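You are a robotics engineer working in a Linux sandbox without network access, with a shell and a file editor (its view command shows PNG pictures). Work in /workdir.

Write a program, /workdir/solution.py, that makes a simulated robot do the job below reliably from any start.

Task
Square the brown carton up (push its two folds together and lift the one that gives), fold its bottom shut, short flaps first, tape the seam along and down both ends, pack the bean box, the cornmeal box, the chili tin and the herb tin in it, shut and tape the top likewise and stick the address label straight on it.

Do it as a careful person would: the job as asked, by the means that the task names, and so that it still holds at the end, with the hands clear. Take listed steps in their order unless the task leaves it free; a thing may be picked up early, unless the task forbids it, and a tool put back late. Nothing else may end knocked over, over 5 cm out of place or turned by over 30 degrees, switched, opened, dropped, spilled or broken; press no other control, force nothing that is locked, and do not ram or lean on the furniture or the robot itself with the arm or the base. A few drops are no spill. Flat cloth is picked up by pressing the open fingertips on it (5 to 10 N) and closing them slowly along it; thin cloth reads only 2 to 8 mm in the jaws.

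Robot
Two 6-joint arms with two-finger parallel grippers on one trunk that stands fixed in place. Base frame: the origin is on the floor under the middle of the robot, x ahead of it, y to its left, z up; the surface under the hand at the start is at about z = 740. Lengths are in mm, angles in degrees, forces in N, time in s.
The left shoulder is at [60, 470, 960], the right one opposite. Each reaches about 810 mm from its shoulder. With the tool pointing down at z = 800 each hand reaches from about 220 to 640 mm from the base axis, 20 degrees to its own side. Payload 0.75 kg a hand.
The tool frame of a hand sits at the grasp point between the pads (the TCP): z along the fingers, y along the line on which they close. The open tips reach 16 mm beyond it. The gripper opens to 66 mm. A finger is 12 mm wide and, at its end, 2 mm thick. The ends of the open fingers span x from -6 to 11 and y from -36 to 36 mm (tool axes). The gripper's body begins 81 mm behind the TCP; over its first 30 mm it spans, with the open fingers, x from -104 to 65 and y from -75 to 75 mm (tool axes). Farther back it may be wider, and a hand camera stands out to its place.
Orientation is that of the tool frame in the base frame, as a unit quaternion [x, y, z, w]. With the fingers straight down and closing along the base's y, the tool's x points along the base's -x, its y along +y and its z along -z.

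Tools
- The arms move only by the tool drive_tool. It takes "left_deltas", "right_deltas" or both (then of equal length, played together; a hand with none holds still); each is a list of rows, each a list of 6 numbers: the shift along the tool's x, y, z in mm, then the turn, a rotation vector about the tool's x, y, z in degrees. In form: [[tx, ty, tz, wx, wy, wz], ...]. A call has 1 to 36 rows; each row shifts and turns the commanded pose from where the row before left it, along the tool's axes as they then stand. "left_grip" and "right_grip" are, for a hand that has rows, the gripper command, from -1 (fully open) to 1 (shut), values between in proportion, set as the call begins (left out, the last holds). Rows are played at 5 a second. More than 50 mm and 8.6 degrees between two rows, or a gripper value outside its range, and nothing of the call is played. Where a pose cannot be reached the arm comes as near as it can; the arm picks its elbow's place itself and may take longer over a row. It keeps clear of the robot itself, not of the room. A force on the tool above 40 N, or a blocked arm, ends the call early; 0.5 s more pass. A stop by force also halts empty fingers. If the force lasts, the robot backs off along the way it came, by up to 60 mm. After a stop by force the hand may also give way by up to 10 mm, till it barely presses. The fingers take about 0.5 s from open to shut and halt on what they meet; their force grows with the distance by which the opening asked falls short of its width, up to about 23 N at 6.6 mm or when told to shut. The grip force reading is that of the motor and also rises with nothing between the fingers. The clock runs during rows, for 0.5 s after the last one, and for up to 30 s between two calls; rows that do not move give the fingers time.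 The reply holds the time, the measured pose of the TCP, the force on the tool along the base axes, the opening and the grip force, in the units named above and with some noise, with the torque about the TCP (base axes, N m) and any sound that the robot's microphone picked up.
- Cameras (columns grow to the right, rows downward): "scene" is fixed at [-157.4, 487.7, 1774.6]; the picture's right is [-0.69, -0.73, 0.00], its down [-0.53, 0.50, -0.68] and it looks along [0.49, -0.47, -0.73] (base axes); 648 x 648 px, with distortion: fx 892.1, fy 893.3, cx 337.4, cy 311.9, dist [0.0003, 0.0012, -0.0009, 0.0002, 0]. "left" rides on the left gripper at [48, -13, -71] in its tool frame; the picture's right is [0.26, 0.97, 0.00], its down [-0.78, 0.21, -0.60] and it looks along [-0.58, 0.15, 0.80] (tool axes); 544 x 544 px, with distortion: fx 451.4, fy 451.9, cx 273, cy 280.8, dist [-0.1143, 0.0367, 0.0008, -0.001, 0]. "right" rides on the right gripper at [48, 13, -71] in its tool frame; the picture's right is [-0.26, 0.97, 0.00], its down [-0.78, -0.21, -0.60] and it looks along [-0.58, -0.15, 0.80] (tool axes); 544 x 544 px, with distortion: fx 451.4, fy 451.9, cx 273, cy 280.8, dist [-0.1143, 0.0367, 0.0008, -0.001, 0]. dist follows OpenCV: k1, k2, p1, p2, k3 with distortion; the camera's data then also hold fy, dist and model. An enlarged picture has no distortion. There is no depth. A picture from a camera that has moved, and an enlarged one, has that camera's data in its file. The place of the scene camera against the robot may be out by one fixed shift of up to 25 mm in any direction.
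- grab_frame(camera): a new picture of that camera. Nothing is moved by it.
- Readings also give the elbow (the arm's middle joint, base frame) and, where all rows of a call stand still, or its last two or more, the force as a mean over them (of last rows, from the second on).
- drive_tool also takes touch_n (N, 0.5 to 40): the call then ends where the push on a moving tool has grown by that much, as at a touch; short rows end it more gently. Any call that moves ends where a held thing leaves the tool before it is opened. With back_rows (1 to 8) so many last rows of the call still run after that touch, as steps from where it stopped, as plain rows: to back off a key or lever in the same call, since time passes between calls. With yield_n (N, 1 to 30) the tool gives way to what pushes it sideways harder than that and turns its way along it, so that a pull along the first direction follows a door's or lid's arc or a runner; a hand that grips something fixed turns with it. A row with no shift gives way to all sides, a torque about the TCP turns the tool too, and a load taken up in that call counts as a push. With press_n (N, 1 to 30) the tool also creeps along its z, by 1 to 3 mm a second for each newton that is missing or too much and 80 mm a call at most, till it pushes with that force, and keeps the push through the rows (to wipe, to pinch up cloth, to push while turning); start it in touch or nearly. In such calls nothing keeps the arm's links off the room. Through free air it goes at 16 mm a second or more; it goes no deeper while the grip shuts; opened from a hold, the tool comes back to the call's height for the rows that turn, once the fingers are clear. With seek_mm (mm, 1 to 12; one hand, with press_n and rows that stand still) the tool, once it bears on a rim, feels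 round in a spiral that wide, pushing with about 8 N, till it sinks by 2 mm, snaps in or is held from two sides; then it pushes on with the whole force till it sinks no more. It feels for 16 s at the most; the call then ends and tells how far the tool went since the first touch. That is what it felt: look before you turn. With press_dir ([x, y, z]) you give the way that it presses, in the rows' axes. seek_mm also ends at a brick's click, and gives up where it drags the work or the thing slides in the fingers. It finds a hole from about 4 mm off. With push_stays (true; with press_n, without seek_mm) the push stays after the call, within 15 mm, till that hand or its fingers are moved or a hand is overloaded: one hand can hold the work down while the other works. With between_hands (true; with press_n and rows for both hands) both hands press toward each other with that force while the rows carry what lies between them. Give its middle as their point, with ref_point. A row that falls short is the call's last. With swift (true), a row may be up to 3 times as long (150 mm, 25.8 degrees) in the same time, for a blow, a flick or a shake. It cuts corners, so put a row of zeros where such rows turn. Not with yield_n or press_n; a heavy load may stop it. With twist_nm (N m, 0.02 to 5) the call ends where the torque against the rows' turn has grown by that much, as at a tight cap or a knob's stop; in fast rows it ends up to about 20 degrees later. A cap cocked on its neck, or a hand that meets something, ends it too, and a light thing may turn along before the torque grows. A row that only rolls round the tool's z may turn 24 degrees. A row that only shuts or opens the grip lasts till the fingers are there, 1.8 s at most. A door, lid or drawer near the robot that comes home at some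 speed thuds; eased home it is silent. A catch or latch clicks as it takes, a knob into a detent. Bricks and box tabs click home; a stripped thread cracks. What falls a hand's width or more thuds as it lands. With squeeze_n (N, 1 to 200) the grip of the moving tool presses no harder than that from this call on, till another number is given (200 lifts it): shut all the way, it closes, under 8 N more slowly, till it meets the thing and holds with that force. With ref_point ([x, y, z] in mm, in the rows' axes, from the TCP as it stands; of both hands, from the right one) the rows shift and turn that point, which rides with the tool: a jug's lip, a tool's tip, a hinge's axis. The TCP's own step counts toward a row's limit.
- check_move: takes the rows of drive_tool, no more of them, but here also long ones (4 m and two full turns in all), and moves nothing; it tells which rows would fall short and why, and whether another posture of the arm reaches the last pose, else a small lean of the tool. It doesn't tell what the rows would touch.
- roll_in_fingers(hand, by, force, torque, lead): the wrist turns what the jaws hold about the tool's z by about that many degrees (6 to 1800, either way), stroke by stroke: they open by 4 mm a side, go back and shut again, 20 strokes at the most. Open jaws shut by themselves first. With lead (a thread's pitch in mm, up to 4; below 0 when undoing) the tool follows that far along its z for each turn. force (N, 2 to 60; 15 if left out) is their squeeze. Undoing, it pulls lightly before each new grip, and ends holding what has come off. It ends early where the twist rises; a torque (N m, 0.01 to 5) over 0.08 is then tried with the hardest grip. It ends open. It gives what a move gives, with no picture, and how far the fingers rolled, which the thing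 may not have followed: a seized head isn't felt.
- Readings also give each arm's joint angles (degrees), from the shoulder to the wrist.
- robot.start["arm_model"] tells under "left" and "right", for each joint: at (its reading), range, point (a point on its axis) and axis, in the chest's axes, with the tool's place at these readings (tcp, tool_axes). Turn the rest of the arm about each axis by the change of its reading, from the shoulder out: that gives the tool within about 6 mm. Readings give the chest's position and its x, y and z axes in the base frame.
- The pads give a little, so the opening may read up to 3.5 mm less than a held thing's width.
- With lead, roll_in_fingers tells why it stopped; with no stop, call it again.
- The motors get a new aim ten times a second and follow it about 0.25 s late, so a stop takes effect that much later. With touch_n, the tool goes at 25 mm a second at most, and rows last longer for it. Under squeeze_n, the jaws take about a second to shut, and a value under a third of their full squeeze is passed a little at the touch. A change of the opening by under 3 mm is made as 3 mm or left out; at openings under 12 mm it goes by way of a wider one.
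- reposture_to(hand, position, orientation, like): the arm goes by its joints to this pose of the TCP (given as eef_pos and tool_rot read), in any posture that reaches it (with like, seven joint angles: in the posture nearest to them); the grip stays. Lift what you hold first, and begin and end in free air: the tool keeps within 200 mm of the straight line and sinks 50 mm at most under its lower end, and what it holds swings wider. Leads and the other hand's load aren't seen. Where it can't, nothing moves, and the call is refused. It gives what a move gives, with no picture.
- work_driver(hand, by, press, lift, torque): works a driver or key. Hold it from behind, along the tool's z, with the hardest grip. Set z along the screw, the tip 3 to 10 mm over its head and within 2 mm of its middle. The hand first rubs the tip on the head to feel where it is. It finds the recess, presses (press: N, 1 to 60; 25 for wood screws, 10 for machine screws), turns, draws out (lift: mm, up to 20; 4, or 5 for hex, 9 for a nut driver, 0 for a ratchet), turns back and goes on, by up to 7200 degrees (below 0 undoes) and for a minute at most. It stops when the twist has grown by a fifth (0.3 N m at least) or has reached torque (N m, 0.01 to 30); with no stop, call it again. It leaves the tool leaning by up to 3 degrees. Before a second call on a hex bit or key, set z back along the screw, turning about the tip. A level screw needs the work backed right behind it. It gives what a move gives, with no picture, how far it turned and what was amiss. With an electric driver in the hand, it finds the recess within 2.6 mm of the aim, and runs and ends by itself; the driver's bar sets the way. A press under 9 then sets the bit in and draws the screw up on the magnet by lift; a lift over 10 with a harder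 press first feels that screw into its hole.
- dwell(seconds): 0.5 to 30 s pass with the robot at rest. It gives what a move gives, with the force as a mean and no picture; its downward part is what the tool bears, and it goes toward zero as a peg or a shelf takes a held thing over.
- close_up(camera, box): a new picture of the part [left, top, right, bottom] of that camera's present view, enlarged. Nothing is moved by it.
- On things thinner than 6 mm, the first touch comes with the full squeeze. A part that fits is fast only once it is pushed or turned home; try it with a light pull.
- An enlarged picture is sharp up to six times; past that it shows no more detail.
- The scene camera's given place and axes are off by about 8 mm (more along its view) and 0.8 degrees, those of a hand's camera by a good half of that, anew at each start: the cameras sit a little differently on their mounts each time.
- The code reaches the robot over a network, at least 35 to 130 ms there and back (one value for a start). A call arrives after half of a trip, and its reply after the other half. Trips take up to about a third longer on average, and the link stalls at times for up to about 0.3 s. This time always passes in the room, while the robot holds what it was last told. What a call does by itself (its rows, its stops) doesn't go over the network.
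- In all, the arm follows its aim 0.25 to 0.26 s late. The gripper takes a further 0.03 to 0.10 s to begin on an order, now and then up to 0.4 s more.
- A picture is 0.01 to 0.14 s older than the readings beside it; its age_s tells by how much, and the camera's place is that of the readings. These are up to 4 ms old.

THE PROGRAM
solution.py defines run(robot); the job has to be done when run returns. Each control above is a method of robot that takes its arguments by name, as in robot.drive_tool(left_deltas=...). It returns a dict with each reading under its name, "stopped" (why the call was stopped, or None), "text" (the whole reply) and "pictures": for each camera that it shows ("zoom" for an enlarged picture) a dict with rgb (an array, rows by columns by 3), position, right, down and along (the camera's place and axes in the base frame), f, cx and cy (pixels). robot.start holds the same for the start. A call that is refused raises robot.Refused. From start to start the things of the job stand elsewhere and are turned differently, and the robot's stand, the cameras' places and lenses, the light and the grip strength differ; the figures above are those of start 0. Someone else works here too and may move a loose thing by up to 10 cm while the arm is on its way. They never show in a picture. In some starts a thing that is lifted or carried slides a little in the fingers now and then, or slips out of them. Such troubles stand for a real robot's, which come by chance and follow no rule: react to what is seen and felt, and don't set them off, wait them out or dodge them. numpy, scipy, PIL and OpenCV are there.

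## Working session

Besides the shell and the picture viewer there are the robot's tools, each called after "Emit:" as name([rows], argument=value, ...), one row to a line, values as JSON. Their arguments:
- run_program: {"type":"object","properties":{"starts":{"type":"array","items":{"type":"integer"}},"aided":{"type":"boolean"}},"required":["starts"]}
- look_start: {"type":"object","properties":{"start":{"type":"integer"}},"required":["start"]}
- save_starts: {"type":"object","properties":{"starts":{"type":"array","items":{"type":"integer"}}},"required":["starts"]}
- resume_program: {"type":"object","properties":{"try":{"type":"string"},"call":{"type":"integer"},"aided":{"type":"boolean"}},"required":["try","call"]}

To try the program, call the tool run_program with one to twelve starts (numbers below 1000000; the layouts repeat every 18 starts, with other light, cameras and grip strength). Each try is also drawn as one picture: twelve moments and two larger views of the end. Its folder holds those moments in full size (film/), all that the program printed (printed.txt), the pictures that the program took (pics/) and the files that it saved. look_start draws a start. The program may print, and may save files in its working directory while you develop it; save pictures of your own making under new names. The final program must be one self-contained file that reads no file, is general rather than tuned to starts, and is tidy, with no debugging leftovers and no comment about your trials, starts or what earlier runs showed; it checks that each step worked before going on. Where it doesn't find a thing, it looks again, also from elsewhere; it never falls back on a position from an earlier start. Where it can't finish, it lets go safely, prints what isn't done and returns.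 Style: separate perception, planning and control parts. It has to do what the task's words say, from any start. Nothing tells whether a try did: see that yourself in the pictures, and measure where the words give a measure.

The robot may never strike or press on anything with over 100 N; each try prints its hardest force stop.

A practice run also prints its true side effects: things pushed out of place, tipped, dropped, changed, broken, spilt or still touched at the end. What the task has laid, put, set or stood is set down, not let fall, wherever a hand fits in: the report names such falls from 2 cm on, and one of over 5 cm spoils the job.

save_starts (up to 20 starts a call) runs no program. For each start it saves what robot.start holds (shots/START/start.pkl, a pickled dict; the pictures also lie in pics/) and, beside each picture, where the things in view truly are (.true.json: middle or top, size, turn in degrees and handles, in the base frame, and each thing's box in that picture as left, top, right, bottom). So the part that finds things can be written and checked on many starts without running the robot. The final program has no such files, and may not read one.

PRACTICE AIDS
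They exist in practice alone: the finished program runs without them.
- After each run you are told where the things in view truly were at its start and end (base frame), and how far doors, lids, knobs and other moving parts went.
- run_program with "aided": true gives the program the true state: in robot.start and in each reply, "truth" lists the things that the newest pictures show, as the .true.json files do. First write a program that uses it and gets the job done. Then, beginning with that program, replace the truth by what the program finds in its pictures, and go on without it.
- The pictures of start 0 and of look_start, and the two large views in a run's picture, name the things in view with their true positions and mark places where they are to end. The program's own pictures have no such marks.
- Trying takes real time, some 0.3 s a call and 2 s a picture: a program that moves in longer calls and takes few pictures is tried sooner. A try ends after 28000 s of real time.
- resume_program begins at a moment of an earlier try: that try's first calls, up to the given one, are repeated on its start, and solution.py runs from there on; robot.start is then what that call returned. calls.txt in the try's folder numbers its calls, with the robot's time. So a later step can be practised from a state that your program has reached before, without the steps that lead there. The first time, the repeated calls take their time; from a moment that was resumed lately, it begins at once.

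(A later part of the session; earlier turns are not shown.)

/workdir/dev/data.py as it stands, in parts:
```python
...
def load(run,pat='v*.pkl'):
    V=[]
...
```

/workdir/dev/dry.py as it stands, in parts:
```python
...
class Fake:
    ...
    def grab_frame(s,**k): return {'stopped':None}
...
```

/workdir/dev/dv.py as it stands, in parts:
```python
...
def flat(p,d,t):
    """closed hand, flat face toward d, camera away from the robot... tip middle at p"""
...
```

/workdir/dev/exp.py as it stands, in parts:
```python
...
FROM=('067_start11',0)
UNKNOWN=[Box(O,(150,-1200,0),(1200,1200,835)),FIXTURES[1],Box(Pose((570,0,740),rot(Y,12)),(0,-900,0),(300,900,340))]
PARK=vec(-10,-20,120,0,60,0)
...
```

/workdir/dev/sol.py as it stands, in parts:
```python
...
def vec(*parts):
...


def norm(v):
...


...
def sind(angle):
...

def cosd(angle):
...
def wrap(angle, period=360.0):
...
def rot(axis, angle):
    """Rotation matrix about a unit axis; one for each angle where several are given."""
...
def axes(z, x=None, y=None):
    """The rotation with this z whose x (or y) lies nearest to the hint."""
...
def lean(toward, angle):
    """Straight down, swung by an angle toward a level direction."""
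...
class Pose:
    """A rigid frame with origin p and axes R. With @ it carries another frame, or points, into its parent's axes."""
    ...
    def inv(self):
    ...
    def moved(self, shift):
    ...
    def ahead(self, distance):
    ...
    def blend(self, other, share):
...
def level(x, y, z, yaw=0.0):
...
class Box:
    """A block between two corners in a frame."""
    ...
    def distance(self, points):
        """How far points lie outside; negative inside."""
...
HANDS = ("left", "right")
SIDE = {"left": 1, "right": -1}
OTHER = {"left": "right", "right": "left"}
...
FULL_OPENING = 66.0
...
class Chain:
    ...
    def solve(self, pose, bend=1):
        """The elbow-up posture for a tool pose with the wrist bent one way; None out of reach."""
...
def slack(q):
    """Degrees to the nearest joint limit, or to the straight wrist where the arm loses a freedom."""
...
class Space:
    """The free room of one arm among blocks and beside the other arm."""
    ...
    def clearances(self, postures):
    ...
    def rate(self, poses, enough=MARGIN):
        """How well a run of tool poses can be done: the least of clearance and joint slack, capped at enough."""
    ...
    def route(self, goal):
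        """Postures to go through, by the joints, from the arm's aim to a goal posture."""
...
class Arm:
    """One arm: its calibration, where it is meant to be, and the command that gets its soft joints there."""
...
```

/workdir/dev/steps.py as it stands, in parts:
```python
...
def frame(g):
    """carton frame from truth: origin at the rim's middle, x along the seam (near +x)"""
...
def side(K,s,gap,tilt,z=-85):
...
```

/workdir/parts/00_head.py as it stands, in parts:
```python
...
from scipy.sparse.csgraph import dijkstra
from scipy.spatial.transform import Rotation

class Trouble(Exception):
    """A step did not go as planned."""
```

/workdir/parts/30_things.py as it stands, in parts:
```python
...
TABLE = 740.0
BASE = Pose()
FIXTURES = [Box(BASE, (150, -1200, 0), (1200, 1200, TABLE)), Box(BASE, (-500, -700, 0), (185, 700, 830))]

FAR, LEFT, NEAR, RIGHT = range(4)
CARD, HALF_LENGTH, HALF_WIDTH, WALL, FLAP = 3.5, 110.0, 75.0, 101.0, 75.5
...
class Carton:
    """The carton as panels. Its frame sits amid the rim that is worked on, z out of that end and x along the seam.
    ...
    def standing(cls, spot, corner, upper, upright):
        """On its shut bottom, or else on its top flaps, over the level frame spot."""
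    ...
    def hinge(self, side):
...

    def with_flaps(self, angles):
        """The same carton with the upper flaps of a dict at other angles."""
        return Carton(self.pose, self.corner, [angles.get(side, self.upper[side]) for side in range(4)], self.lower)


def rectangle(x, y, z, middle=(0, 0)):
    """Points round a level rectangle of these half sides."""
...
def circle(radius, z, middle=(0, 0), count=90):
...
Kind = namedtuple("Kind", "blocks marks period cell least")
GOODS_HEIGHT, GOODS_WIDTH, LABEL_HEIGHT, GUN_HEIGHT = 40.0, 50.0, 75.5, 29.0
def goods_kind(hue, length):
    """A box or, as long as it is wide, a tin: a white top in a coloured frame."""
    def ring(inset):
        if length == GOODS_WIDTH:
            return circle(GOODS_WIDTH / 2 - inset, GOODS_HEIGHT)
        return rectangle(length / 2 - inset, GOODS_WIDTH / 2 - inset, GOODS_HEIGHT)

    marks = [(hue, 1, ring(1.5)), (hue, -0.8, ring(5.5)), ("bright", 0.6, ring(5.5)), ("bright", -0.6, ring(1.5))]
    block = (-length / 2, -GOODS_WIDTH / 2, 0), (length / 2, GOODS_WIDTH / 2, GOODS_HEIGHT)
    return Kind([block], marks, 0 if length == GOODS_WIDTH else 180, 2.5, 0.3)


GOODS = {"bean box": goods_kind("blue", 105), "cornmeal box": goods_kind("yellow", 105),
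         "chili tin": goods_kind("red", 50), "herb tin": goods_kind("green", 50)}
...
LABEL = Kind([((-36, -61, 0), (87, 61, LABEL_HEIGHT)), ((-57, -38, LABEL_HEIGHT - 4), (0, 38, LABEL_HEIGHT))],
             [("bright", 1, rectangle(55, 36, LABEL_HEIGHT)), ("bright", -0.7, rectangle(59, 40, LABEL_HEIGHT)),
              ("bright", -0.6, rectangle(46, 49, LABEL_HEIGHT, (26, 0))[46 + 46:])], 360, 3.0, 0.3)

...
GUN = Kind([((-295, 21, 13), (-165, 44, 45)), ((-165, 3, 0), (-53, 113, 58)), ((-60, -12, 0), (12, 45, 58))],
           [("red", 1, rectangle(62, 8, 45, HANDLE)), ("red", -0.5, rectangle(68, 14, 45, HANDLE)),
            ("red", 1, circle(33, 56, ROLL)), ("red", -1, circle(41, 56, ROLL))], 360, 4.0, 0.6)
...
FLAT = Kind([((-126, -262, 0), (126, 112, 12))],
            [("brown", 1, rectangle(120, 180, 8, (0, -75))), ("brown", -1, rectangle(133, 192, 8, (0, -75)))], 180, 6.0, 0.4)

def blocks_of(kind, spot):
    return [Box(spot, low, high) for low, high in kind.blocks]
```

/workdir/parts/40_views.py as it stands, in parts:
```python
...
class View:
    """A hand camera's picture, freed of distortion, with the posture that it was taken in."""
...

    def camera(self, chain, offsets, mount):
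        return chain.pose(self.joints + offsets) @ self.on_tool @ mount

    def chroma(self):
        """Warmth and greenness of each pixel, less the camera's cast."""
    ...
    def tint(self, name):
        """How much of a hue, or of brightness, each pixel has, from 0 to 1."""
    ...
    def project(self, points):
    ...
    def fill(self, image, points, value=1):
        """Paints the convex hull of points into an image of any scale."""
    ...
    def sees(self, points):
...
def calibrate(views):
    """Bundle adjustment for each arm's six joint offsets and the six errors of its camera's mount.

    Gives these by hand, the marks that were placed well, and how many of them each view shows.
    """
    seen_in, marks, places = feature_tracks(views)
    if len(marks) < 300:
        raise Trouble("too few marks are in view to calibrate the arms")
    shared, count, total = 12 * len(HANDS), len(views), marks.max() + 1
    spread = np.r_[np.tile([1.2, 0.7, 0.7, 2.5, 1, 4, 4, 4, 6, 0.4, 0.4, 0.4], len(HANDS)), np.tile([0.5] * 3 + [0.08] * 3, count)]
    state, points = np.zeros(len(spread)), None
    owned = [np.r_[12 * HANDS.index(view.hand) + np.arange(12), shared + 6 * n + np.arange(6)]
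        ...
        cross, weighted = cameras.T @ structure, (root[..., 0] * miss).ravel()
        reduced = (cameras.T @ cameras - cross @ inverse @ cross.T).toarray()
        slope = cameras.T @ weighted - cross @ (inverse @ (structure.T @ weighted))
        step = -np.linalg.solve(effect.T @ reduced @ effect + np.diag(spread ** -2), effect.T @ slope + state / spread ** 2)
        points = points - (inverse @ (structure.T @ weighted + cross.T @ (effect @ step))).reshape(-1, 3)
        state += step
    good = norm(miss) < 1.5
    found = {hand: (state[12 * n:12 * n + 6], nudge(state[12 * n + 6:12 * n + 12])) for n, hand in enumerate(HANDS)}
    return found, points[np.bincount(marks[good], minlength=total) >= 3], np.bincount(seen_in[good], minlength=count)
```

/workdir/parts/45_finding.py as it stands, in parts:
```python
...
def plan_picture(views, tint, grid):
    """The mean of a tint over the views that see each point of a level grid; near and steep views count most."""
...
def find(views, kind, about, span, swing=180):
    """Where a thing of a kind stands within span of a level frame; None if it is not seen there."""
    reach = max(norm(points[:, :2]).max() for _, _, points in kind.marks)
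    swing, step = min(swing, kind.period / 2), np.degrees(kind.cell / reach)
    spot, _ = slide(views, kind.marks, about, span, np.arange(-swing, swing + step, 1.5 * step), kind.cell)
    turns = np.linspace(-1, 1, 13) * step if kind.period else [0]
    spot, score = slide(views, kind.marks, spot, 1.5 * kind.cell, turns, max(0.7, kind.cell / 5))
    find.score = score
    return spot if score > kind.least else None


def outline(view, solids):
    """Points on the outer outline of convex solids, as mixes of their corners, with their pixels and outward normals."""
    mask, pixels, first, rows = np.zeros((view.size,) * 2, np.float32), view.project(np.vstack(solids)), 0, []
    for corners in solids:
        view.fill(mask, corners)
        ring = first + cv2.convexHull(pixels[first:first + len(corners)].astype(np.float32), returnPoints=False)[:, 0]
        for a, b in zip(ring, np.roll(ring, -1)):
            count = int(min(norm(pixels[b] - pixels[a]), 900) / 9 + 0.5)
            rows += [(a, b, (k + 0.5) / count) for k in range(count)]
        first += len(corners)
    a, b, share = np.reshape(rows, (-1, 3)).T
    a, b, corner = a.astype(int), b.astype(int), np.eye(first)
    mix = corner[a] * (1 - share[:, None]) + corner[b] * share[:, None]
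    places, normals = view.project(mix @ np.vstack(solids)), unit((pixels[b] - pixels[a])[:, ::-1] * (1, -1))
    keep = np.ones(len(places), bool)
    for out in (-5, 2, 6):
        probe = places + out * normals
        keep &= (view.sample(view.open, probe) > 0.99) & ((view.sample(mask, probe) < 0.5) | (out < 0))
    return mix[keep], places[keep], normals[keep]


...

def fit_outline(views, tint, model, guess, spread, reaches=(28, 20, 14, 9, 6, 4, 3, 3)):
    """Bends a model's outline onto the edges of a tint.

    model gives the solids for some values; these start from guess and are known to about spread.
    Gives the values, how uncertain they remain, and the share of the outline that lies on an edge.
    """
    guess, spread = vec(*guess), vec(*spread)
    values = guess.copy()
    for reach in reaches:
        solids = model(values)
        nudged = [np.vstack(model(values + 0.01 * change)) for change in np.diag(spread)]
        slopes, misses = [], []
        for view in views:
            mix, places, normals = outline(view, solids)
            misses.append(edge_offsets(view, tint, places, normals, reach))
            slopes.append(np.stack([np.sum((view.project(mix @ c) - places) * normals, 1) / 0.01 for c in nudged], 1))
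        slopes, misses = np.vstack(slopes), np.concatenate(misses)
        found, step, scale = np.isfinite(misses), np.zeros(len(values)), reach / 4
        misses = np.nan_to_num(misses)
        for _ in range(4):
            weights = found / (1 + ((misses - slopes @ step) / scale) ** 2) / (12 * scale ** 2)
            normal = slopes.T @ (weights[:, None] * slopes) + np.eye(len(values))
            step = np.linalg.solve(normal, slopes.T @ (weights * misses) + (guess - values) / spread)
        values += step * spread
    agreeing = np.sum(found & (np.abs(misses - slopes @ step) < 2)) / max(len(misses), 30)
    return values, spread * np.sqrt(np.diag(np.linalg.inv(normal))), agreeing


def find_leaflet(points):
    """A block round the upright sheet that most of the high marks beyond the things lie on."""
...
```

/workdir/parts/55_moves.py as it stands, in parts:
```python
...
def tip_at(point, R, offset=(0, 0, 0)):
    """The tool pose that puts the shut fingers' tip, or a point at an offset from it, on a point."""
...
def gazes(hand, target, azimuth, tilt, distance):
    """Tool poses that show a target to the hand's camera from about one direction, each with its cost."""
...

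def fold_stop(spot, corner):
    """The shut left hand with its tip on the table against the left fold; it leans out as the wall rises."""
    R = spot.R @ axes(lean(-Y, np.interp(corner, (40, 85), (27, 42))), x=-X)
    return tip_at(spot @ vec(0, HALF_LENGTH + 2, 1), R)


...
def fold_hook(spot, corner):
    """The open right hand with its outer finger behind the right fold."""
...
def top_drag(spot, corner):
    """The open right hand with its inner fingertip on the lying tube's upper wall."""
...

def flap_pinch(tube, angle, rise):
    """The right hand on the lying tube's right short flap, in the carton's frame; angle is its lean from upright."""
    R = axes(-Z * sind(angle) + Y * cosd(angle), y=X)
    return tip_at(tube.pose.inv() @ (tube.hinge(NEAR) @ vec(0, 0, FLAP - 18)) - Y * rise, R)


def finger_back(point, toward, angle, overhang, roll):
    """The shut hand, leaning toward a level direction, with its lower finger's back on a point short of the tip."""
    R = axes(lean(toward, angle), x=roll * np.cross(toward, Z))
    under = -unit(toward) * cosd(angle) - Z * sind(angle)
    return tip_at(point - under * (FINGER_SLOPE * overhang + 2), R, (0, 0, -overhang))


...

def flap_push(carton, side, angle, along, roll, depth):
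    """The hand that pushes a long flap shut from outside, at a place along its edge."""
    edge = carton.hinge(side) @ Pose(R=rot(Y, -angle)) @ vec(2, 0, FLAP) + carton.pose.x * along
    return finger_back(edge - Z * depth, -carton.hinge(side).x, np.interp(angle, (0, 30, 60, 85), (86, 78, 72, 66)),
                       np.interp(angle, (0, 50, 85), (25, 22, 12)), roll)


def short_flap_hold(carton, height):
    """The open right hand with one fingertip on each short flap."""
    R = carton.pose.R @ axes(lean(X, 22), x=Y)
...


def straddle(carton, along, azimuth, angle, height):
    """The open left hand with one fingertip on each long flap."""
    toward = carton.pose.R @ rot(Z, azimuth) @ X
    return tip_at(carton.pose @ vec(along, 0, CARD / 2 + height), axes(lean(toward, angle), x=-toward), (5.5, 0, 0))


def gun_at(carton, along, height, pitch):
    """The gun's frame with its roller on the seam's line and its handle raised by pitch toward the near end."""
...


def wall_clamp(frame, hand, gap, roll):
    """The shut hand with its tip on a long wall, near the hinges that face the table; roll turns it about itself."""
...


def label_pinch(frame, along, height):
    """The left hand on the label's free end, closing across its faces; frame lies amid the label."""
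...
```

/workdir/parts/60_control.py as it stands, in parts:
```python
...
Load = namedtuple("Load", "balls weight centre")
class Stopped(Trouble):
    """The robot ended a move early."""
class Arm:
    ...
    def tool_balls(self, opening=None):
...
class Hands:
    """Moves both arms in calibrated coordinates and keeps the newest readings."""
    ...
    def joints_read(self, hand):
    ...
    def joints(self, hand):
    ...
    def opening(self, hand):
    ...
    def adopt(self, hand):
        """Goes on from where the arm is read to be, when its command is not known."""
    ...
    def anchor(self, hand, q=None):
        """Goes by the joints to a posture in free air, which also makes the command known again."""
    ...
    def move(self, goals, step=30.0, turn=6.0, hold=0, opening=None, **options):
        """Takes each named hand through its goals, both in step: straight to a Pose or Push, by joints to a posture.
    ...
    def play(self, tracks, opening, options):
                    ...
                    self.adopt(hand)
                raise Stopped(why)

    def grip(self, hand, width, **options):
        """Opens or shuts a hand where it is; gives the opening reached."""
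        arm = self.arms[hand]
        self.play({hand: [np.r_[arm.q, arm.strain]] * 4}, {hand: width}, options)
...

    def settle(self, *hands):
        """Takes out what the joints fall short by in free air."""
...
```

```bash
cd /workdir; python3 - <<'E'
import re
p='parts/30_things.py'; s=open(p).read()
s=s.replace("return Kind([block], marks, 0 if length == GOODS_WIDTH else 180, 2.5, 0.3)","return Kind([block], marks, 0 if length == GOODS_WIDTH else 180, 2.5, 0.55)")
s=s.replace("[46 + 46:])], 360, 3.0, 0.3)","[46 + 46:])], 360, 3.0, 0.2)")
s=s[:s.index("def blocks_of")]+'''KINDS = {**GOODS, "label": LABEL, "tape gun": GUN, "flat carton": FLAT}

# Until the table has been seen, all of it counts as laden, and its far side as walled off.
UNSEEN = [Box(BASE, (150, -1200, 0), (1200, 1200, 835)), Box(Pose((570, 0, TABLE), rot(Y, 12)), (0, -900, 0), (300, 900, 340))]


def blocks_of(kind, spot):
    return [Box(spot, low, high) for low, high in kind.blocks]


class Scene:
    """What is known of the room: fixed blocks, the spot of each loose thing on the table, and the opened carton."""

    def __init__(self):
        self.fixed, self.spots, self.carton, self.bare = UNSEEN, {}, None, None

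    def blocks(self, without=()):
        """All that is in the way, but for the named things; "table" and "carton" may be named too."""
        blocks = [PLATFORM] + self.fixed + ([] if "table" in without else [TABLE_BLOCK])
        blocks += [block for name, spot in self.spots.items() if name not in without for block in blocks_of(KINDS[name], spot)]
        return blocks if self.carton is None or "carton" in without else blocks + self.carton.blocks()
'''
s=s.replace("FIXTURES = [Box(BASE, (150, -1200, 0), (1200, 1200, TABLE)), Box(BASE, (-500, -700, 0), (185, 700, 830))]","TABLE_BLOCK, PLATFORM = Box(BASE, (150, -1200, 0), (1200, 1200, TABLE)), Box(BASE, (-500, -700, 0), (185, 700, 830))")
open(p,'w').write(s)

p='parts/45_finding.py'; s=open(p).read()
s=s.replace("    find.score = score\n","")
s=s.replace('''def outline(view, solids):''','''def bare_places(views):
    """Points of the table, 10 mm apart, that were seen and have no wooden tray or other brown thing near them."""
    grid = np.stack(np.meshgrid(np.arange(240, 700, 10), np.arange(-200, 520, 10), [TABLE + 10], indexing="ij"), -1)[:, :, 0]
    seen = np.any([view.sees(grid) for view in views], 0)
    wooden = ndimage.binary_opening(ndimage.uniform_filter(plan_picture(views, "brown", grid), 3) > 0.3, np.ones((7, 7)))
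    return grid[seen & ~ndimage.binary_dilation(wooden, iterations=2)][:, :2]


def outline(view, solids):''')
s=s.replace('''def fit_outline(views,''','''def likeness(views, tint, solids):
    """By how much the tint that solids cover in the views outweighs the lack of it, as a share of the pictures."""
    total = 0.0
    for view in views:
        mask = np.zeros((view.size // 4,) * 2, np.float32)
        for corners in solids:
            view.fill(mask, corners)
        total += np.mean(mask * (view.open * (2 * view.tint(tint) - 1))[2::4, 2::4])
    return total


def fit_outline(views,''')
open(p,'w').write(s)

p='parts/40_views.py'; s=open(p).read()
s=s.replace('''    def camera(self, chain, offsets, mount):''','''    def hide(self, centres, radii):
        """Marks what balls cover as not open."""
        depths = (centres - self.pose.p) @ self.pose.z
        for pixel, depth, radius in zip(self.project(centres), depths, radii):
            if depth > radius and np.abs(pixel).max() < 3000:
                cv2.circle(self.open, pixel.astype(int).tolist(), int(1.1 * radius * self.focal[0] / depth), 0, -1)

    def camera(self, chain, offsets, mount):''')
open(p,'w').write(s)

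p='parts/55_moves.py'; s=open(p).read()
s=s.replace('''def fold_stop(spot, corner):''','''def goods_grasp(turn, slant, depth):
    """The hand across a box or tin, in that thing's frame, slanted along it."""
    return tip_at(Z * (GOODS_HEIGHT - depth), rot(Z, turn) @ rot(Y, slant) @ axes(-Z, y=Y))


def hover(grasp):
    """Short of a grasp, where the hand's camera shows the thing between the fingers."""
    return grasp @ Pose((30, 0, -90))


def flat_drag(spot, along, turn):
    """The shut right hand upright on the flat carton, at a place between its folds."""
    return tip_at(spot @ vec(0, along, 2 * CARD), spot.R @ axes(lean(Y, 6), x=rot(Z, turn) @ X))


def fold_stop(spot, corner):''')
open(p,'w').write(s)
E
cat > parts/57_choices.py <<'E'
# ======================================================================================================================
# Planning: where the work is done
# ======================================================================================================================

Sites = namedtuple("Sites", "flat tube station")


def gap_between(blocks, others):
    balls = np.vstack([block.balls(10) for block in blocks])
    return min((other.distance(balls[:, :3]) - balls[:, 3]).min() for other in others)


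def rate_squaring(spaces, flat, tube):
    """How well the carton can be opened from one spot and bent over and picked up at another."""
    lying = Carton.lying(tube, 90)
    runs = (("left", [fold_stop(flat, 2), fold_stop(flat, 45), fold_stop(tube, 88)]),
            ("right", [fold_hook(flat, 2), fold_hook(flat, 45), fold_hook(tube, 88), top_drag(tube, 90), top_drag(tube, 135)]),
            ("right", [lying.pose @ flap_pinch(lying)]))
    shapes = Carton.lying(flat, 2).blocks() + Carton.lying(tube, 135).blocks()
    return min(gap_between(shapes, spaces["left"].blocks), *(spaces[hand].rate(poses) for hand, poses in runs))


def rate_station(spaces, spot):
    """How well the standing carton can be shut, taped and turned over on a spot."""
    top, bottom = (Carton.standing(spot, 90, (0,) * 4, upright) for upright in (True, False))
    runs = [(hand, [wall_clamp(spot, hand, gap, roll) for gap, roll in ((25, 90), (0, 90), (0, 180), (0, 270), (25, 270))])
            for hand in HANDS]
    for carton in (top, bottom):
        runs += [("left", [straddle(carton, -65, 0)]), ("left", [flap_push(carton, LEFT, angle, 0) for angle in (0, 40, 85)]),
                 ("right", [flap_push(carton, RIGHT, angle, 0) for angle in (0, 40, 85)]),
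                 ("right", [gun_at(carton, *place) @ GUN_HELD for place in ((125, -55, 88), (110, 15, 85), (-110, 15, 35))])]
    return min(gap_between(top.body(), spaces["left"].blocks), *(spaces[hand].rate(poses) for hand, poses in runs))


def choose_sites(spaces, found):
    """The spots for the flat carton, the lying tube and the standing carton that leave the arms most room."""
    def merit(flat, tube):
        effort = 0 if flat is found else 6 + norm(flat.p - level(395, -120, TABLE).p) / 30 + abs(flat.yaw) / 5
        return min(rate_squaring(spaces, flat, tube), 12) - effort - abs(tube.p[1] + 200) / 20

    flats = [level(x, y, TABLE, yaw) for x in (385, 400, 415) for y in (-150, -120, -90) for yaw in (0, -8)]
    pairs = [(flat, flat.moved(flat.y * (y - flat.p[1]))) for flat in flats + [found] * (abs(found.yaw) < 13)
             for y in (-180, -200, -220) if y < flat.p[1] + 10]
    stations = [level(x, y, TABLE, yaw) for x in (380, 390) for y in (-95, -115, -135, -155) for yaw in (-8, -2)]
    station = max(stations, key=lambda spot: min(rate_station(spaces, spot), 15) - abs(spot.p[1] + 115) / 10)
    return Sites(*max(pairs, key=lambda pair: merit(*pair)), station)


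def working_room(sites, found):
    """Blocks on the table that have to be free of goods."""
    room = [Box(found.blend(sites.flat, share), (-140, -275, 0), (140, 125, 50)) for share in np.linspace(0, 1, 4)]
    room += [Box(sites.flat, (-40, 0, 0), (40, HALF_LENGTH + 130, 50)), Box(sites.tube, (-140, -150, 0), (140, HALF_LENGTH + 65, 50))]
    return room + [Box(sites.station, (-160, -125, 0), (160, 125, 50)), Box(sites.station, (-55, 0, 0), (55, HALF_WIDTH + 135, 50))]


def free_places(scene, name, room):
    """Spots on the bare table where a box or tin stands clear of the room and of all else, the nearest first."""
    kind, now = GOODS[name], scene.spots[name]
    length, width = kind.blocks[0][1][:2]
    rim = rectangle(length, width, GOODS_HEIGHT / 2)[::10]
    spots = [level(x, y, TABLE, yaw) for x, y in scene.bare[scene.bare.sum(1) % 20 == 0]
             for yaw in (range(0, 180, 30) if kind.period else [0])]
    points = np.array([spot @ rim for spot in spots])
    free = cKDTree(scene.bare).query(points[..., :2])[0].max(1) < 7.5
    free &= points[..., 0].min(1) > 285
    for blocks, margin in ((room, 2), (scene.blocks((name, "table", "flat carton")), 32)):
        for block in blocks:
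            free &= block.distance(points).min(1) > margin
    return sorted(itertools.compress(spots, free), key=lambda spot: norm(spot.p - now.p) + abs(wrap(spot.yaw - now.yaw, 180)) / 2)


def rate_pick(space, grasp):
    return space.rate([hover(grasp), grasp.ahead(-40), grasp, grasp.moved(Z * 70)], 12)


def plan_shift(spaces, name, spot, places):
    """A hand, its grasp and the first of the places that it can take a box or tin to; None if there is none."""
    grasps = [goods_grasp(turn, slant, 20) for slant in (0, 12, -12, 24, -24, 36, -36)
              for turn in range(0, 360, GOODS[name].period or 30)]
    rated = [(rate_pick(spaces[hand], spot @ grasp), hand, grasp) for grasp in grasps for hand in HANDS]
    for least in (9, 2):
        options = [(hand, grasp) for rate, hand, grasp in rated if rate > least]
        for place in places:
            for (hand, grasp), turn in itertools.product(options, (0, 180) if GOODS[name].period else (0, 90, 180, 270)):
                turned, chain = place.turned(Z, turn), spaces[hand].arm.chain
                first, last = chain.solve(spot @ grasp), chain.solve(turned @ grasp)
                if slack(last) > 3 and abs(last[5] - first[5]) < 150 and rate_pick(spaces[hand], turned @ grasp) > 9:
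                    return hand, grasp, turned
    return None
E
python3 - <<'E'
p='/workdir/parts/00_head.py'; s=open(p).read()
s=s.replace("from scipy.spatial.transform","from scipy.spatial import cKDTree\nfrom scipy.spatial.transform"); open(p,'w').write(s)
p='/workdir/parts/55_moves.py'; s=open(p).read()
a=s.index("def flap_pinch"); b=s.index("def finger_back")
s=s[:a]+'''def flap_pinch(tube):
    """The right hand on the lying tube's right short flap, in the carton's frame."""
    R = axes(-Z * sind(38) + Y * cosd(38), y=X)
    return tip_at(tube.pose.inv() @ (tube.hinge(NEAR) @ vec(0, 0, FLAP - 18)), R)


'''+s[b:]
a=s.index("def flap_push"); b=s.index("def short_flap_hold")
s=s[:a]+'''def flap_push(carton, side, angle, depth):
    """The hand that pushes a long flap shut from outside."""
    along, roll = (-40, 1) if side == LEFT else (0, -1)
    edge = carton.hinge(side) @ Pose(R=rot(Y, -angle)) @ vec(2, 0, FLAP) + carton.pose.x * along
    return finger_back(edge - Z * depth, -carton.hinge(side).x, np.interp(angle, (0, 30, 60, 85), (86, 78, 72, 66)),
                       np.interp(angle, (0, 50, 85), (25, 22, 12)), roll)


'''+s[b:]
s=s.replace("def straddle(carton, along, azimuth, angle, height):","def straddle(carton, along, height, azimuth=-30):").replace("axes(lean(toward, angle), x=-toward), (5.5, 0, 0))","axes(lean(toward, 45), x=-toward), (5.5, 0, 0))")
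a=s.index("def wall_clamp"); b=s.index("def label_pinch")
s=s[:a]+'''def wall_clamp(spot, hand, gap, roll):
    """The shut hand with its tip low on a long wall of the carton that stands on a spot; roll turns it about itself."""
    out = SIDE[hand] * Y
    R = spot.R @ axes(-out * cosd(12) - Z * sind(12), x=X * sind(roll) - Z * cosd(roll))
    return tip_at(spot @ (out * (HALF_WIDTH + CARD + gap) + Z * (FLAP + 13)), R)


'''+s[b:]
s=s.replace("def gun_at(",'''GUN_GRASP = Pose((-184, 32.6, -9), axes(lean(X, 8), x=-X))
GUN_HELD = Pose((-187.7, 33.3, -12.6), axes((0.327, 0.02, -0.945), x=(-0.94, 0.05, -0.33)))


def gun_at(''')
open(p,'w').write(s)
E
cat > parts/65_skills.py <<'E'
# ======================================================================================================================
# Skills: perception, planning and control joined
# ======================================================================================================================

PARKED = vec(-10, -20, 120, 0, 60, 0)
OVERVIEWS = {"left": [(27, 8, 84, -20, 104, -48), (33, 16, 75, 14, 110, 20), (28, 42, 31, 26, 106, 81),
                      (46, 40, 36, 25, 109, 69), (42, 41, 37, 25, 86, 86)],
             "right": [(-37, 15, 73, 2, 113, -23), (-6, 16, 75, -3, 114, -22), (18, 21, 68, 8, 115, 5),
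                       (56, 35, 45, -24, 110, -85)]}
# Postures that differ in every joint while the camera stays on the table.
CALIBRATION_POSTURES = {
    "left": [(-6, 32, 86, 66, 98, 57), (45, 45, 30, 27, 69, 43), (21, 38, 63, 47, 76, 130), (31, -26, 157, 131, 28, 24),
             (28, 40, 31, 4, 116, -94), (93, 36, 74, -66, 94, -107), (74, 50, 55, -91, 48, -119),
             (91, -2, 123, -70, 53, -147), (78, 62, 38, -75, 84, -18), (54, 24, 105, 165, 15, -103)],
    "right": [(27, 47, 65, 67, 76, 55), (39, 46, 30, 28, 103, 19), (75, 54, 48, -52, 101, 59), (76, 7, 148, -91, 80, 23),
              (66, 58, 43, -76, 107, -62), (74, 15, 128, -100, 54, -158), (87, 48, 47, -57, 79, -160),
              (-30, 10, 127, 66, 63, -116), (-17, 19, 125, 79, 72, -83), (17, -25, 136, 86, 20, 47)]}
# Where each kind of thing is sought: the middle of a square and half its side.
SEARCH = {**dict.fromkeys(GOODS, (level(450, 100, TABLE), 330)), "label": (level(500, 120, TABLE), 220),
          "tape gun": (level(540, -580, TABLE), 240), "flat carton": (level(400, -160, TABLE), 250)}


class Worker:
    """Moves about the scene, looks at it and carries small things."""

    def __init__(self, robot):
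        self.hands, self.scene = Hands(robot), Scene()
        self.arms = self.hands.arms
        self.casts = dict.fromkeys(HANDS, np.zeros(2))

    def space(self, hand, without=(), opening=None):
        return Space(self.arms[hand], self.scene.blocks(without), self.arms[OTHER[hand]], opening)

    def spaces(self, without=()):
        """The room of each arm while the other one is out of its way."""
        return {hand: Space(self.arms[hand], self.scene.blocks(without), opening=FULL_OPENING) for hand in HANDS}

    def travel(self, hand, goal, opening=None, without=()):
        """Goes round all that is in the way to a tool pose or a posture."""
        arm = self.arms[hand]
        q = arm.chain.solve(goal) if isinstance(goal, Pose) else goal
        if slack(q) < -1:
            raise Trouble(f"a pose is out of the {hand} arm's reach")
        if arm.adrift:
            self.hands.anchor(hand)
        way = self.space(hand, without, opening).route(q)
        self.hands.move({hand: way}, step=40, turn=7.5, opening=None if opening is None else {hand: opening})

    def park(self, *hands):
        for hand in hands:
            if np.abs(self.arms[hand].q - PARKED).max() > 5:
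                self.travel(hand, PARKED)

    def snap(self, hand):
        picture = self.hands.robot.grab_frame(camera=hand)["pictures"][hand]
        view = View(picture, hand, self.hands.joints_read(hand), self.hands.opening(hand))
        view.cast = self.casts[hand]
        view.place(self.hands.pose(hand), self.arms[hand].mount)
        other = self.arms[OTHER[hand]]
        centres, radii = other.chain.balls(self.hands.joints(other.hand), other.tool_balls())
        view.hide(centres[0], radii)
        return view

    def look(self, hand, target, azimuth, tilt, distance):
        """A view of a point from about one direction, in the handiest posture that has room."""
        arm, space, options = self.arms[hand], self.space(hand, opening=FULL_OPENING), []
        for cost, pose in gazes(hand, target, azimuth, tilt, distance):
            q = arm.chain.solve(pose)
            if slack(q) > 4:
                options.append((cost + norm((q - arm.q) * (1, 1, 1, 0.5, 0.5, 0.4)) / 4, q))
        for _, q in sorted(options, key=lambda option: option[0]):
            if space.clearances(q)[0] > Space.MARGIN:
                self.travel(hand, q, FULL_OPENING)
                return self.snap(hand)
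        raise Trouble(f"the {hand} hand has no room to look from")

    def tour(self, postures):
        """Views from each hand's postures, one hand after the other."""
        views = []
        for hand in HANDS:
            self.park(OTHER[hand])
            for q in postures[hand]:
                self.travel(hand, vec(*q), FULL_OPENING)
                views.append(self.snap(hand))
        return views

    def survey(self):
        """Calibrates arms and cameras on the marks of the scene, and finds all the things."""
        views = self.tour({hand: OVERVIEWS[hand] + CALIBRATION_POSTURES[hand] for hand in HANDS})
        self.park("right")
        errors, marks = calibrate(views)
        tops = marks[np.abs(marks[:, 2] - TABLE - GOODS_HEIGHT - 1) < 9, 2]
        rise = Z * (np.median(tops) - TABLE - GOODS_HEIGHT if len(tops) > 10 else 0)
        for hand, arm in self.arms.items():
            arm.offsets, arm.mount = errors[hand]
            arm.q, arm.chain.shoulder = arm.q + arm.offsets, arm.chain.shoulder - rise
            own = [view for view in views if view.hand == hand]
            self.casts[hand] = np.median([np.median(view.chroma()[view.open > 0], 0) for view in own], 0)
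            for view in own:
                view.cast = self.casts[hand]
                view.place(arm.chain.pose(view.joints + arm.offsets), arm.mount)
        for name, kind in KINDS.items():
            self.scene.spots[name] = find(views, kind, *SEARCH[name]) or self.seek(name)
        self.scene.fixed, self.scene.bare = [find_leaflet(marks - rise)], bare_places(views)

    def seek(self, name):
        """Looks the table over for a thing."""
        for postures in (OVERVIEWS, CALIBRATION_POSTURES):
            spot = find(self.tour(postures), KINDS[name], *SEARCH[name])
            if spot is not None:
                return spot
        raise Trouble(f"the {name} is not to be seen")

    def relocate(self, hand, name):
        """Finds a thing again that is not where it was last seen."""
        last = self.scene.spots[name]
        view = self.look(hand, last.p, -45 * SIDE[hand], 12, 400)
        self.scene.spots[name] = find([view], KINDS[name], last, 170) or self.seek(name)

    def confirm(self, hand, name, pose):
        """Looks at a thing from a tool pose and corrects its spot; raises Trouble where it has been moved."""
        self.travel(hand, pose, FULL_OPENING)
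        spot = find([self.snap(hand)], KINDS[name], self.scene.spots[name], 15, 12)
        if spot is None:
            self.relocate(hand, name)
            raise Trouble(f"the {name} was not where it had been")
        self.scene.spots[name] = spot
        return spot

    def pick(self, hand, name, grasp):
        """Lifts a box or tin off the table; grasp is the tool's pose in its frame."""
        pose = self.confirm(hand, name, hover(self.scene.spots[name] @ grasp)) @ grasp
        self.hands.move({hand: pose.ahead(-40)})
        self.hands.settle(hand)
        self.hands.move({hand: pose}, step=12)
        self.hands.grip(hand, 0, squeeze_n=12)
        self.hands.move({hand: [pose.moved(Z * 15), pose.moved(Z * 70)]}, step=15)
        body = blocks_of(GOODS[name], grasp.inv())[0]
        self.arms[hand].load, self.arms[hand].opening = Load(body.balls(), 1.2, body.pose.p), GOODS_WIDTH
        self.check_hold(hand, name)

    def check_hold(self, hand, name):
        if not GOODS_WIDTH - 8 < self.hands.opening(hand) < GOODS_WIDTH + 4:
            self.arms[hand].load = None
            self.hands.grip(hand, FULL_OPENING)
            self.relocate(hand, name)
            raise Trouble(f"the {name} is not in the hand")

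    def set_down(self, hand, name, grasp, place):
        pose = place @ grasp
        self.travel(hand, pose.moved(Z * 70), without=[name])
        self.scene.spots[name] = place
        self.check_hold(hand, name)
        self.hands.move({hand: pose.moved(Z * 12)}, step=20)
        self.hands.move({hand: pose}, step=5)
        self.arms[hand].load = None
        self.hands.grip(hand, FULL_OPENING)
        self.hands.move({hand: [pose.ahead(-40), hover(pose)]})

    def shift(self, name, places):
        """Takes a box or tin to one of the places; False if no hand can."""
        plan = plan_shift(self.spaces([name]), name, self.scene.spots[name], places)
        if plan is None:
            return False
        hand, grasp, place = plan
        self.park(OTHER[hand])
        self.pick(hand, name, grasp)
        self.set_down(hand, name, grasp, place)
        return True
E
cat > parts/70_job.py <<'E'
# ======================================================================================================================
# The job
# ======================================================================================================================

class Job(Worker):
    """The steps of the job, each of which checks its own outcome."""

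    def __init__(self, robot):
        super().__init__(robot)
        self.sites = None

    def make_room(self):
        """Chooses where to work, and puts the goods that stand there aside."""
        found = self.scene.spots["flat carton"]
        self.sites = choose_sites(self.spaces([*GOODS, "flat carton", "table"]), found)
        room = working_room(self.sites, found)
        for _ in range(3 * len(GOODS)):
            names = [name for name in GOODS if gap_between(blocks_of(GOODS[name], self.scene.spots[name]), room) < -8]
            if not names:
                return
            if not any(self.shift(name, free_places(self.scene, name, room)) for name in names):
                break
        raise Trouble("the goods could not be put aside")

    def sight_flat(self):
        last = self.scene.spots["flat carton"]
        self.park("left")
        view = self.look("right", last @ vec(0, -HALF_WIDTH, 0), 30, 12, 420)
        spot = find([view], FLAT, last, 130, 45) or self.seek("flat carton")
        (x, y, yaw), _, _ = fit_outline([view], "brown", lambda v: Carton.lying(level(v[0], v[1], TABLE, v[2]), 2).solids(),
                                        (*spot.p[:2], spot.yaw), (8, 8, 3), (9, 6, 4, 3))
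        self.scene.spots["flat carton"] = level(x, y, TABLE, yaw)
        return self.scene.spots["flat carton"]

    def place_flat(self):
        """Drags the flat carton, one end at a time, to where both hands reach its folds."""
        goal = self.sites.flat
        for _ in range(8):
            spot = self.sight_flat()
            misses = {along: norm(goal @ (Y * along) - spot @ (Y * along)) for along in (70, -220)}
            if max(misses.values()) < 14:
                return
            along = 70 if misses[70] > 14 else -220
            space = self.space("right", ["flat carton", "table"], 0)
            ways = [[flat_drag(spot.blend(goal, share), along, turn) for share in (0, 0.5, 1)] for turn in range(0, 360, 30)]
            way = max(ways, key=lambda poses: space.rate(poses) - abs(self.arms["right"].chain.solve(poses[0])[5]) / 50)
            self.travel("right", way[0].moved(Z * 40), 0)
            self.hands.move({"right": way[0].moved(Z * 3)}, step=12)
            self.hands.move({"right": way[:1] * 5 + way[1:]}, step=10, press_n=6)
            self.hands.withdraw("right", Z * 50)
        raise Trouble("the flat carton could not be drawn into place")
E
python3 - <<'E'
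p='/workdir/parts/60_control.py'; s=open(p).read()
s=s.replace('''                raise Stopped(why)
''','''                raise Stopped(why)
        if "press_n" in options:
            for hand in tracks:
                self.adopt(hand)
''')
s=s.replace('''    def settle(self''','''    def withdraw(self, hand, shift):
        """Shifts a hand from where it is read to be."""
        self.move({hand: self.pose(hand).moved(shift)})

    def settle(self''')
open(p,'w').write(s)
p='/workdir/parts/30_things.py'; s=open(p).read()
s=s.replace('''    def with_flaps(''','''    def solids(self):
        return [block.corners() for block in self.blocks()]

    def with_flaps(''')
open(p,'w').write(s)
p='/workdir/parts/40_views.py'; s=open(p).read()
s=s.replace('''    Gives these by hand, the marks that were placed well, and how many of them each view shows.''','''    Gives these by hand, and the marks that were placed well.''')
s=s.replace(''', points[np.bincount(marks[good], minlength=total) >= 3], np.bincount(seen_in[good], minlength=count)''',''', points[np.bincount(marks[good], minlength=total) >= 3]''')
open(p,'w').write(s)
E
./build; sed -i 's/FIXTURES\[1\]/PLATFORM/' dev/*.py
cat > dev/t_plan.py <<'E'
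from data import *
import sys,time
for s in sys.argv[1:]:
    V,T,pts,dz=survey(s); sc=Scene()
    for n,k in KINDS.items(): sc.spots[n]=find(V,k,*SEARCH[n])
    sc.fixed=[find_leaflet(pts)]; sc.bare=bare_places(V)
    pickle.dump(sc,open(f'/tmp/scene{s}.pkl','wb'))
    print(s,{n:(v.p[:2].round().tolist(),round(v.yaw)) for n,v in sc.spots.items()},len(sc.bare))
E
time ./py dev/t_plan.py 11 5 9 12 13 7
```

```text
11 {'bean box': ([431.0, 91.0], 4), 'cornmeal box': ([556.0, 62.0], 24), 'chili tin': ([298.0, 92.0], 0), 'herb tin': ([384.0, 174.0], 0), 'label': ([503.0, 192.0], 1), 'tape gun': ([542.0, -532.0], 5), 'flat carton': ([374.0, -108.0], 0)} 2140
5 {'bean box': ([339.0, -89.0], 34), 'cornmeal box': ([588.0, -111.0], 82), 'chili tin': ([323.0, 66.0], 0), 'herb tin': ([410.0, 48.0], 0), 'label': ([551.0, 42.0], 0), 'tape gun': ([585.0, -682.0], 4), 'flat carton': ([420.0, -257.0], 0)} 2414
9 {'bean box': ([285.0, -37.0], -13), 'cornmeal box': ([430.0, -14.0], 56), 'chili tin': ([264.0, 57.0], 0), 'herb tin': ([444.0, 104.0], 0), 'label': ([572.0, 36.0], -12), 'tape gun': ([550.0, -638.0], -4), 'flat carton': ([390.0, -233.0], -28)} 2346
12 {'bean box': ([266.0, 52.0], -32), 'cornmeal box': ([427.0, 3.0], -1), 'chili tin': ([258.0, -51.0], 0), 'herb tin': ([536.0, -2.0], 0), 'label': ([408.0, 121.0], 16), 'tape gun': ([575.0, -576.0], -1), 'flat carton': ([446.0, -227.0], -38)} 2422
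13 {'bean box': ([281.0, 128.0], -1), 'cornmeal box': ([416.0, 127.0], -1), 'chili tin': ([257.0, 213.0], 0), 'herb tin': ([383.0, 265.0], 0), 'label': ([502.0, 240.0], -1), 'tape gun': ([533.0, -482.0], 5), 'flat carton': ([369.0, -58.0], -1)} 2175
7 {'bean box': ([326.0, -5.0], 1), 'cornmeal box': ([576.0, 23.0], -19), 'chili tin': ([456.0, 194.0], 0), 'herb tin': ([467.0, 46.0], 0), 'label': ([555.0, 143.0], 1), 'tape gun': ([589.0, -560.0], 15), 'flat carton': ([438.0, -179.0], -24)} 2158
real	1m18.602s
user	1m16.804s
sys	0m1.717s
```

```bash
cd /workdir; cat > dev/t_sites.py <<'E'
from data import *
import sys,time
def draw(sc,room,moves):
    im=np.full((560,1300,3),255,np.uint8); px=lambda p:(int(520-p[1]),int(760-p[0]))
    for p in sc.bare: cv2.circle(im,px(p),2,(200,230,200),-1)
    def box(b,c,t=1): cv2.polylines(im,[cv2.convexHull(np.array([px(p) for p in b.corners()]))],True,c,t)
    for b in room: box(b,(255,200,120))
    for b in sc.blocks(['table'])[1:]: box(b,(0,0,0),2)
    for n,a,b in moves: box(blocks_of(GOODS[n],a)[0],(0,0,255)); cv2.line(im,px(a.p),px(b.p),(0,0,255))
    return cv2.resize(im,None,fx=.5,fy=.5,interpolation=cv2.INTER_AREA)
ims=[]
for s in sys.argv[1:]:
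    sc=pickle.load(open(f'/tmp/scene{s}.pkl','rb')); arms={h:Arm(h) for h in HANDS}
    sp=lambda w:{h:Space(arms[h],sc.blocks(w),opening=66) for h in HANDS}
    t=time.time(); found=sc.spots['flat carton']; S=sp([*GOODS,'flat carton','table']); si=choose_sites(S,found)
    print(s,[(v.p[:2].round().tolist(),round(v.yaw)) for v in si],round(rate_squaring(S,si.flat,si.tube)),round(rate_station(S,si.station)),round(time.time()-t,1))
    room=working_room(si,found); moves=[]
    for _ in range(8):
        names=[n for n in GOODS if gap_between(blocks_of(GOODS[n],sc.spots[n]),room)<-8]
        if not names: break
        for n in names:
            t=time.time(); pl=free_places(sc,n,room); p=plan_shift(sp([n]),n,sc.spots[n],pl)
            print('   ',n,len(pl),p and (p[0],p[2].p[:2],round(p[2].yaw),p[1].z.round(1)),round(time.time()-t,1))
            if p: moves.append((n,sc.spots[n],p[2])); sc.spots[n]=p[2]; break
        else: print('   STUCK'); break
    ims.append(draw(sc,room,moves))
while len(ims)%2: ims.append(ims[0]*0)
cv2.imwrite('pics/a.jpg',np.vstack([np.hstack(ims[i:i+2]) for i in range(0,len(ims),2)]))
E
time ./py dev/t_sites.py 11 5 9 12 13 7
```

```text
Traceback (most recent call last):
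  File "/workdir/dev/t_sites.py", line 15, in <module>
    t=time.time(); found=sc.spots['flat carton']; S=sp([*GOODS,'flat carton','table']); si=choose_sites(S,found)
                                                                                           ~~~~~~~~~~~~^^^^^^^^^
  File "/workdir/dev/sol.py", line 968, in choose_sites
    pairs = [(flat, flat.moved(flat.y * (y - flat.p[1]))) for flat in flats + [found] * (abs(found.yaw) < 13)
                                                                              ~~~~~~~~^~~~~~~~~~~~~~~~~~~~~~~
TypeError: can't multiply sequence by non-int of type 'numpy.bool'

real	0m0.311s
user	0m0.440s
sys	0m0.047s
```

View /workdir/pics/a.jpg

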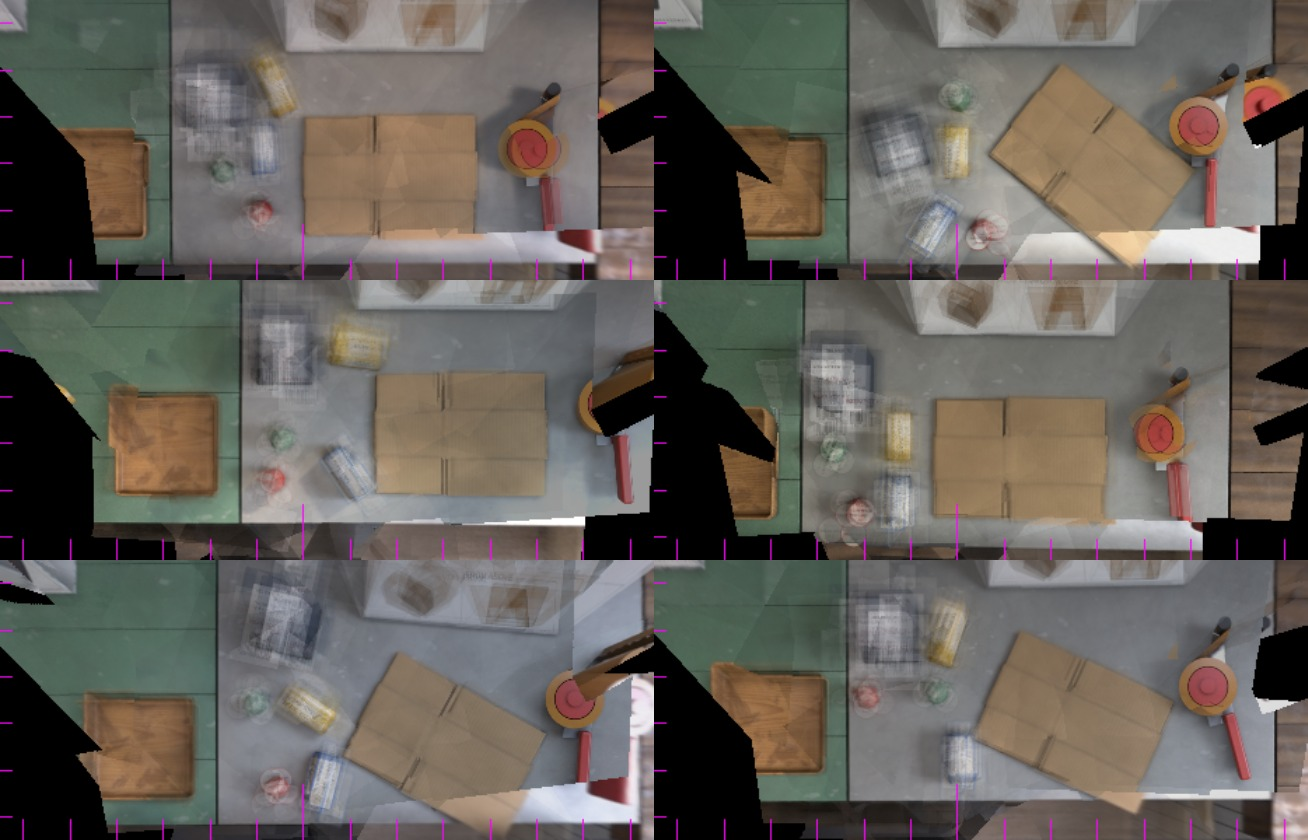

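```bash
cd /workdir; sed -i 's/flats + \[found\] \* (abs(found.yaw) < 13)/flats + [found] * int(abs(found.yaw) < 13)/' parts/57_choices.py; ./build; time ./py dev/t_sites.py 11 5 9 12 13 7
```

```text
11 [([374.0, -108.0], 0), ([374.0, -200.0], 0), ([380.0, -115.0], -8)] 17 -1000 0.6
    bean box 501 ('left', array([380., 260.]), 0, array([ 0.2, -0. , -1. ])) 0.5
5 [([385.0, -150.0], 0), ([385.0, -220.0], 0), ([380.0, -115.0], -8)] 11 -1000 0.5
    bean box 631 None 2.3
    herb tin 222 ('left', array([440., 120.]), 0, array([ 0.,  0., -1.])) 0.1
    bean box 631 None 2.3
   STUCK
9 [([385.0, -120.0], 0), ([385.0, -200.0], 0), ([380.0, -115.0], -8)] 12 -1000 0.5
    bean box 1063 ('left', array([340., 180.]), 0, array([ 0.,  0., -1.])) 0.5
    cornmeal box 1062 ('left', array([520., 200.]), 60, array([-0.4,  0. , -0.9])) 0.5
    herb tin 208 ('left', array([610., 170.]), 0, array([ 0.2,  0. , -1. ])) 0.1
12 [([415.0, -150.0], -8), ([408.0, -200.0], -8), ([380.0, -115.0], -8)] -7 -1000 0.5
    bean box 1045 ('left', array([560., 160.]), -60, array([ 0.,  0., -1.])) 0.5
    cornmeal box 672 None 0.5
    chili tin 208 ('left', array([330., 230.]), 90, array([ 0.,  0., -1.])) 0.1
    cornmeal box 672 None 0.5
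    herb tin 214 ('left', array([560.,  20.]), 0, array([ 0.4, -0.2, -0.9])) 0.1
    cornmeal box 672 None 0.5
   STUCK
13 [([369.0, -58.0], -1), ([367.0, -200.0], -1), ([380.0, -115.0], -8)] 17 -1000 0.5
    cornmeal box 457 ('left', array([500., 100.]), -30, array([ 0.,  0., -1.])) 0.5
7 [([400.0, -120.0], 0), ([400.0, -200.0], 0), ([380.0, -115.0], -8)] 20 -1000 0.6
    bean box 386 ('left', array([320., 100.]), 90, array([ 0.,  0., -1.])) 0.5
    herb tin 146 ('left', array([370., 210.]), 0, array([ 0.,  0., -1.])) 0.1
real	0m13.245s
user	0m12.931s
sys	0m0.445s
```

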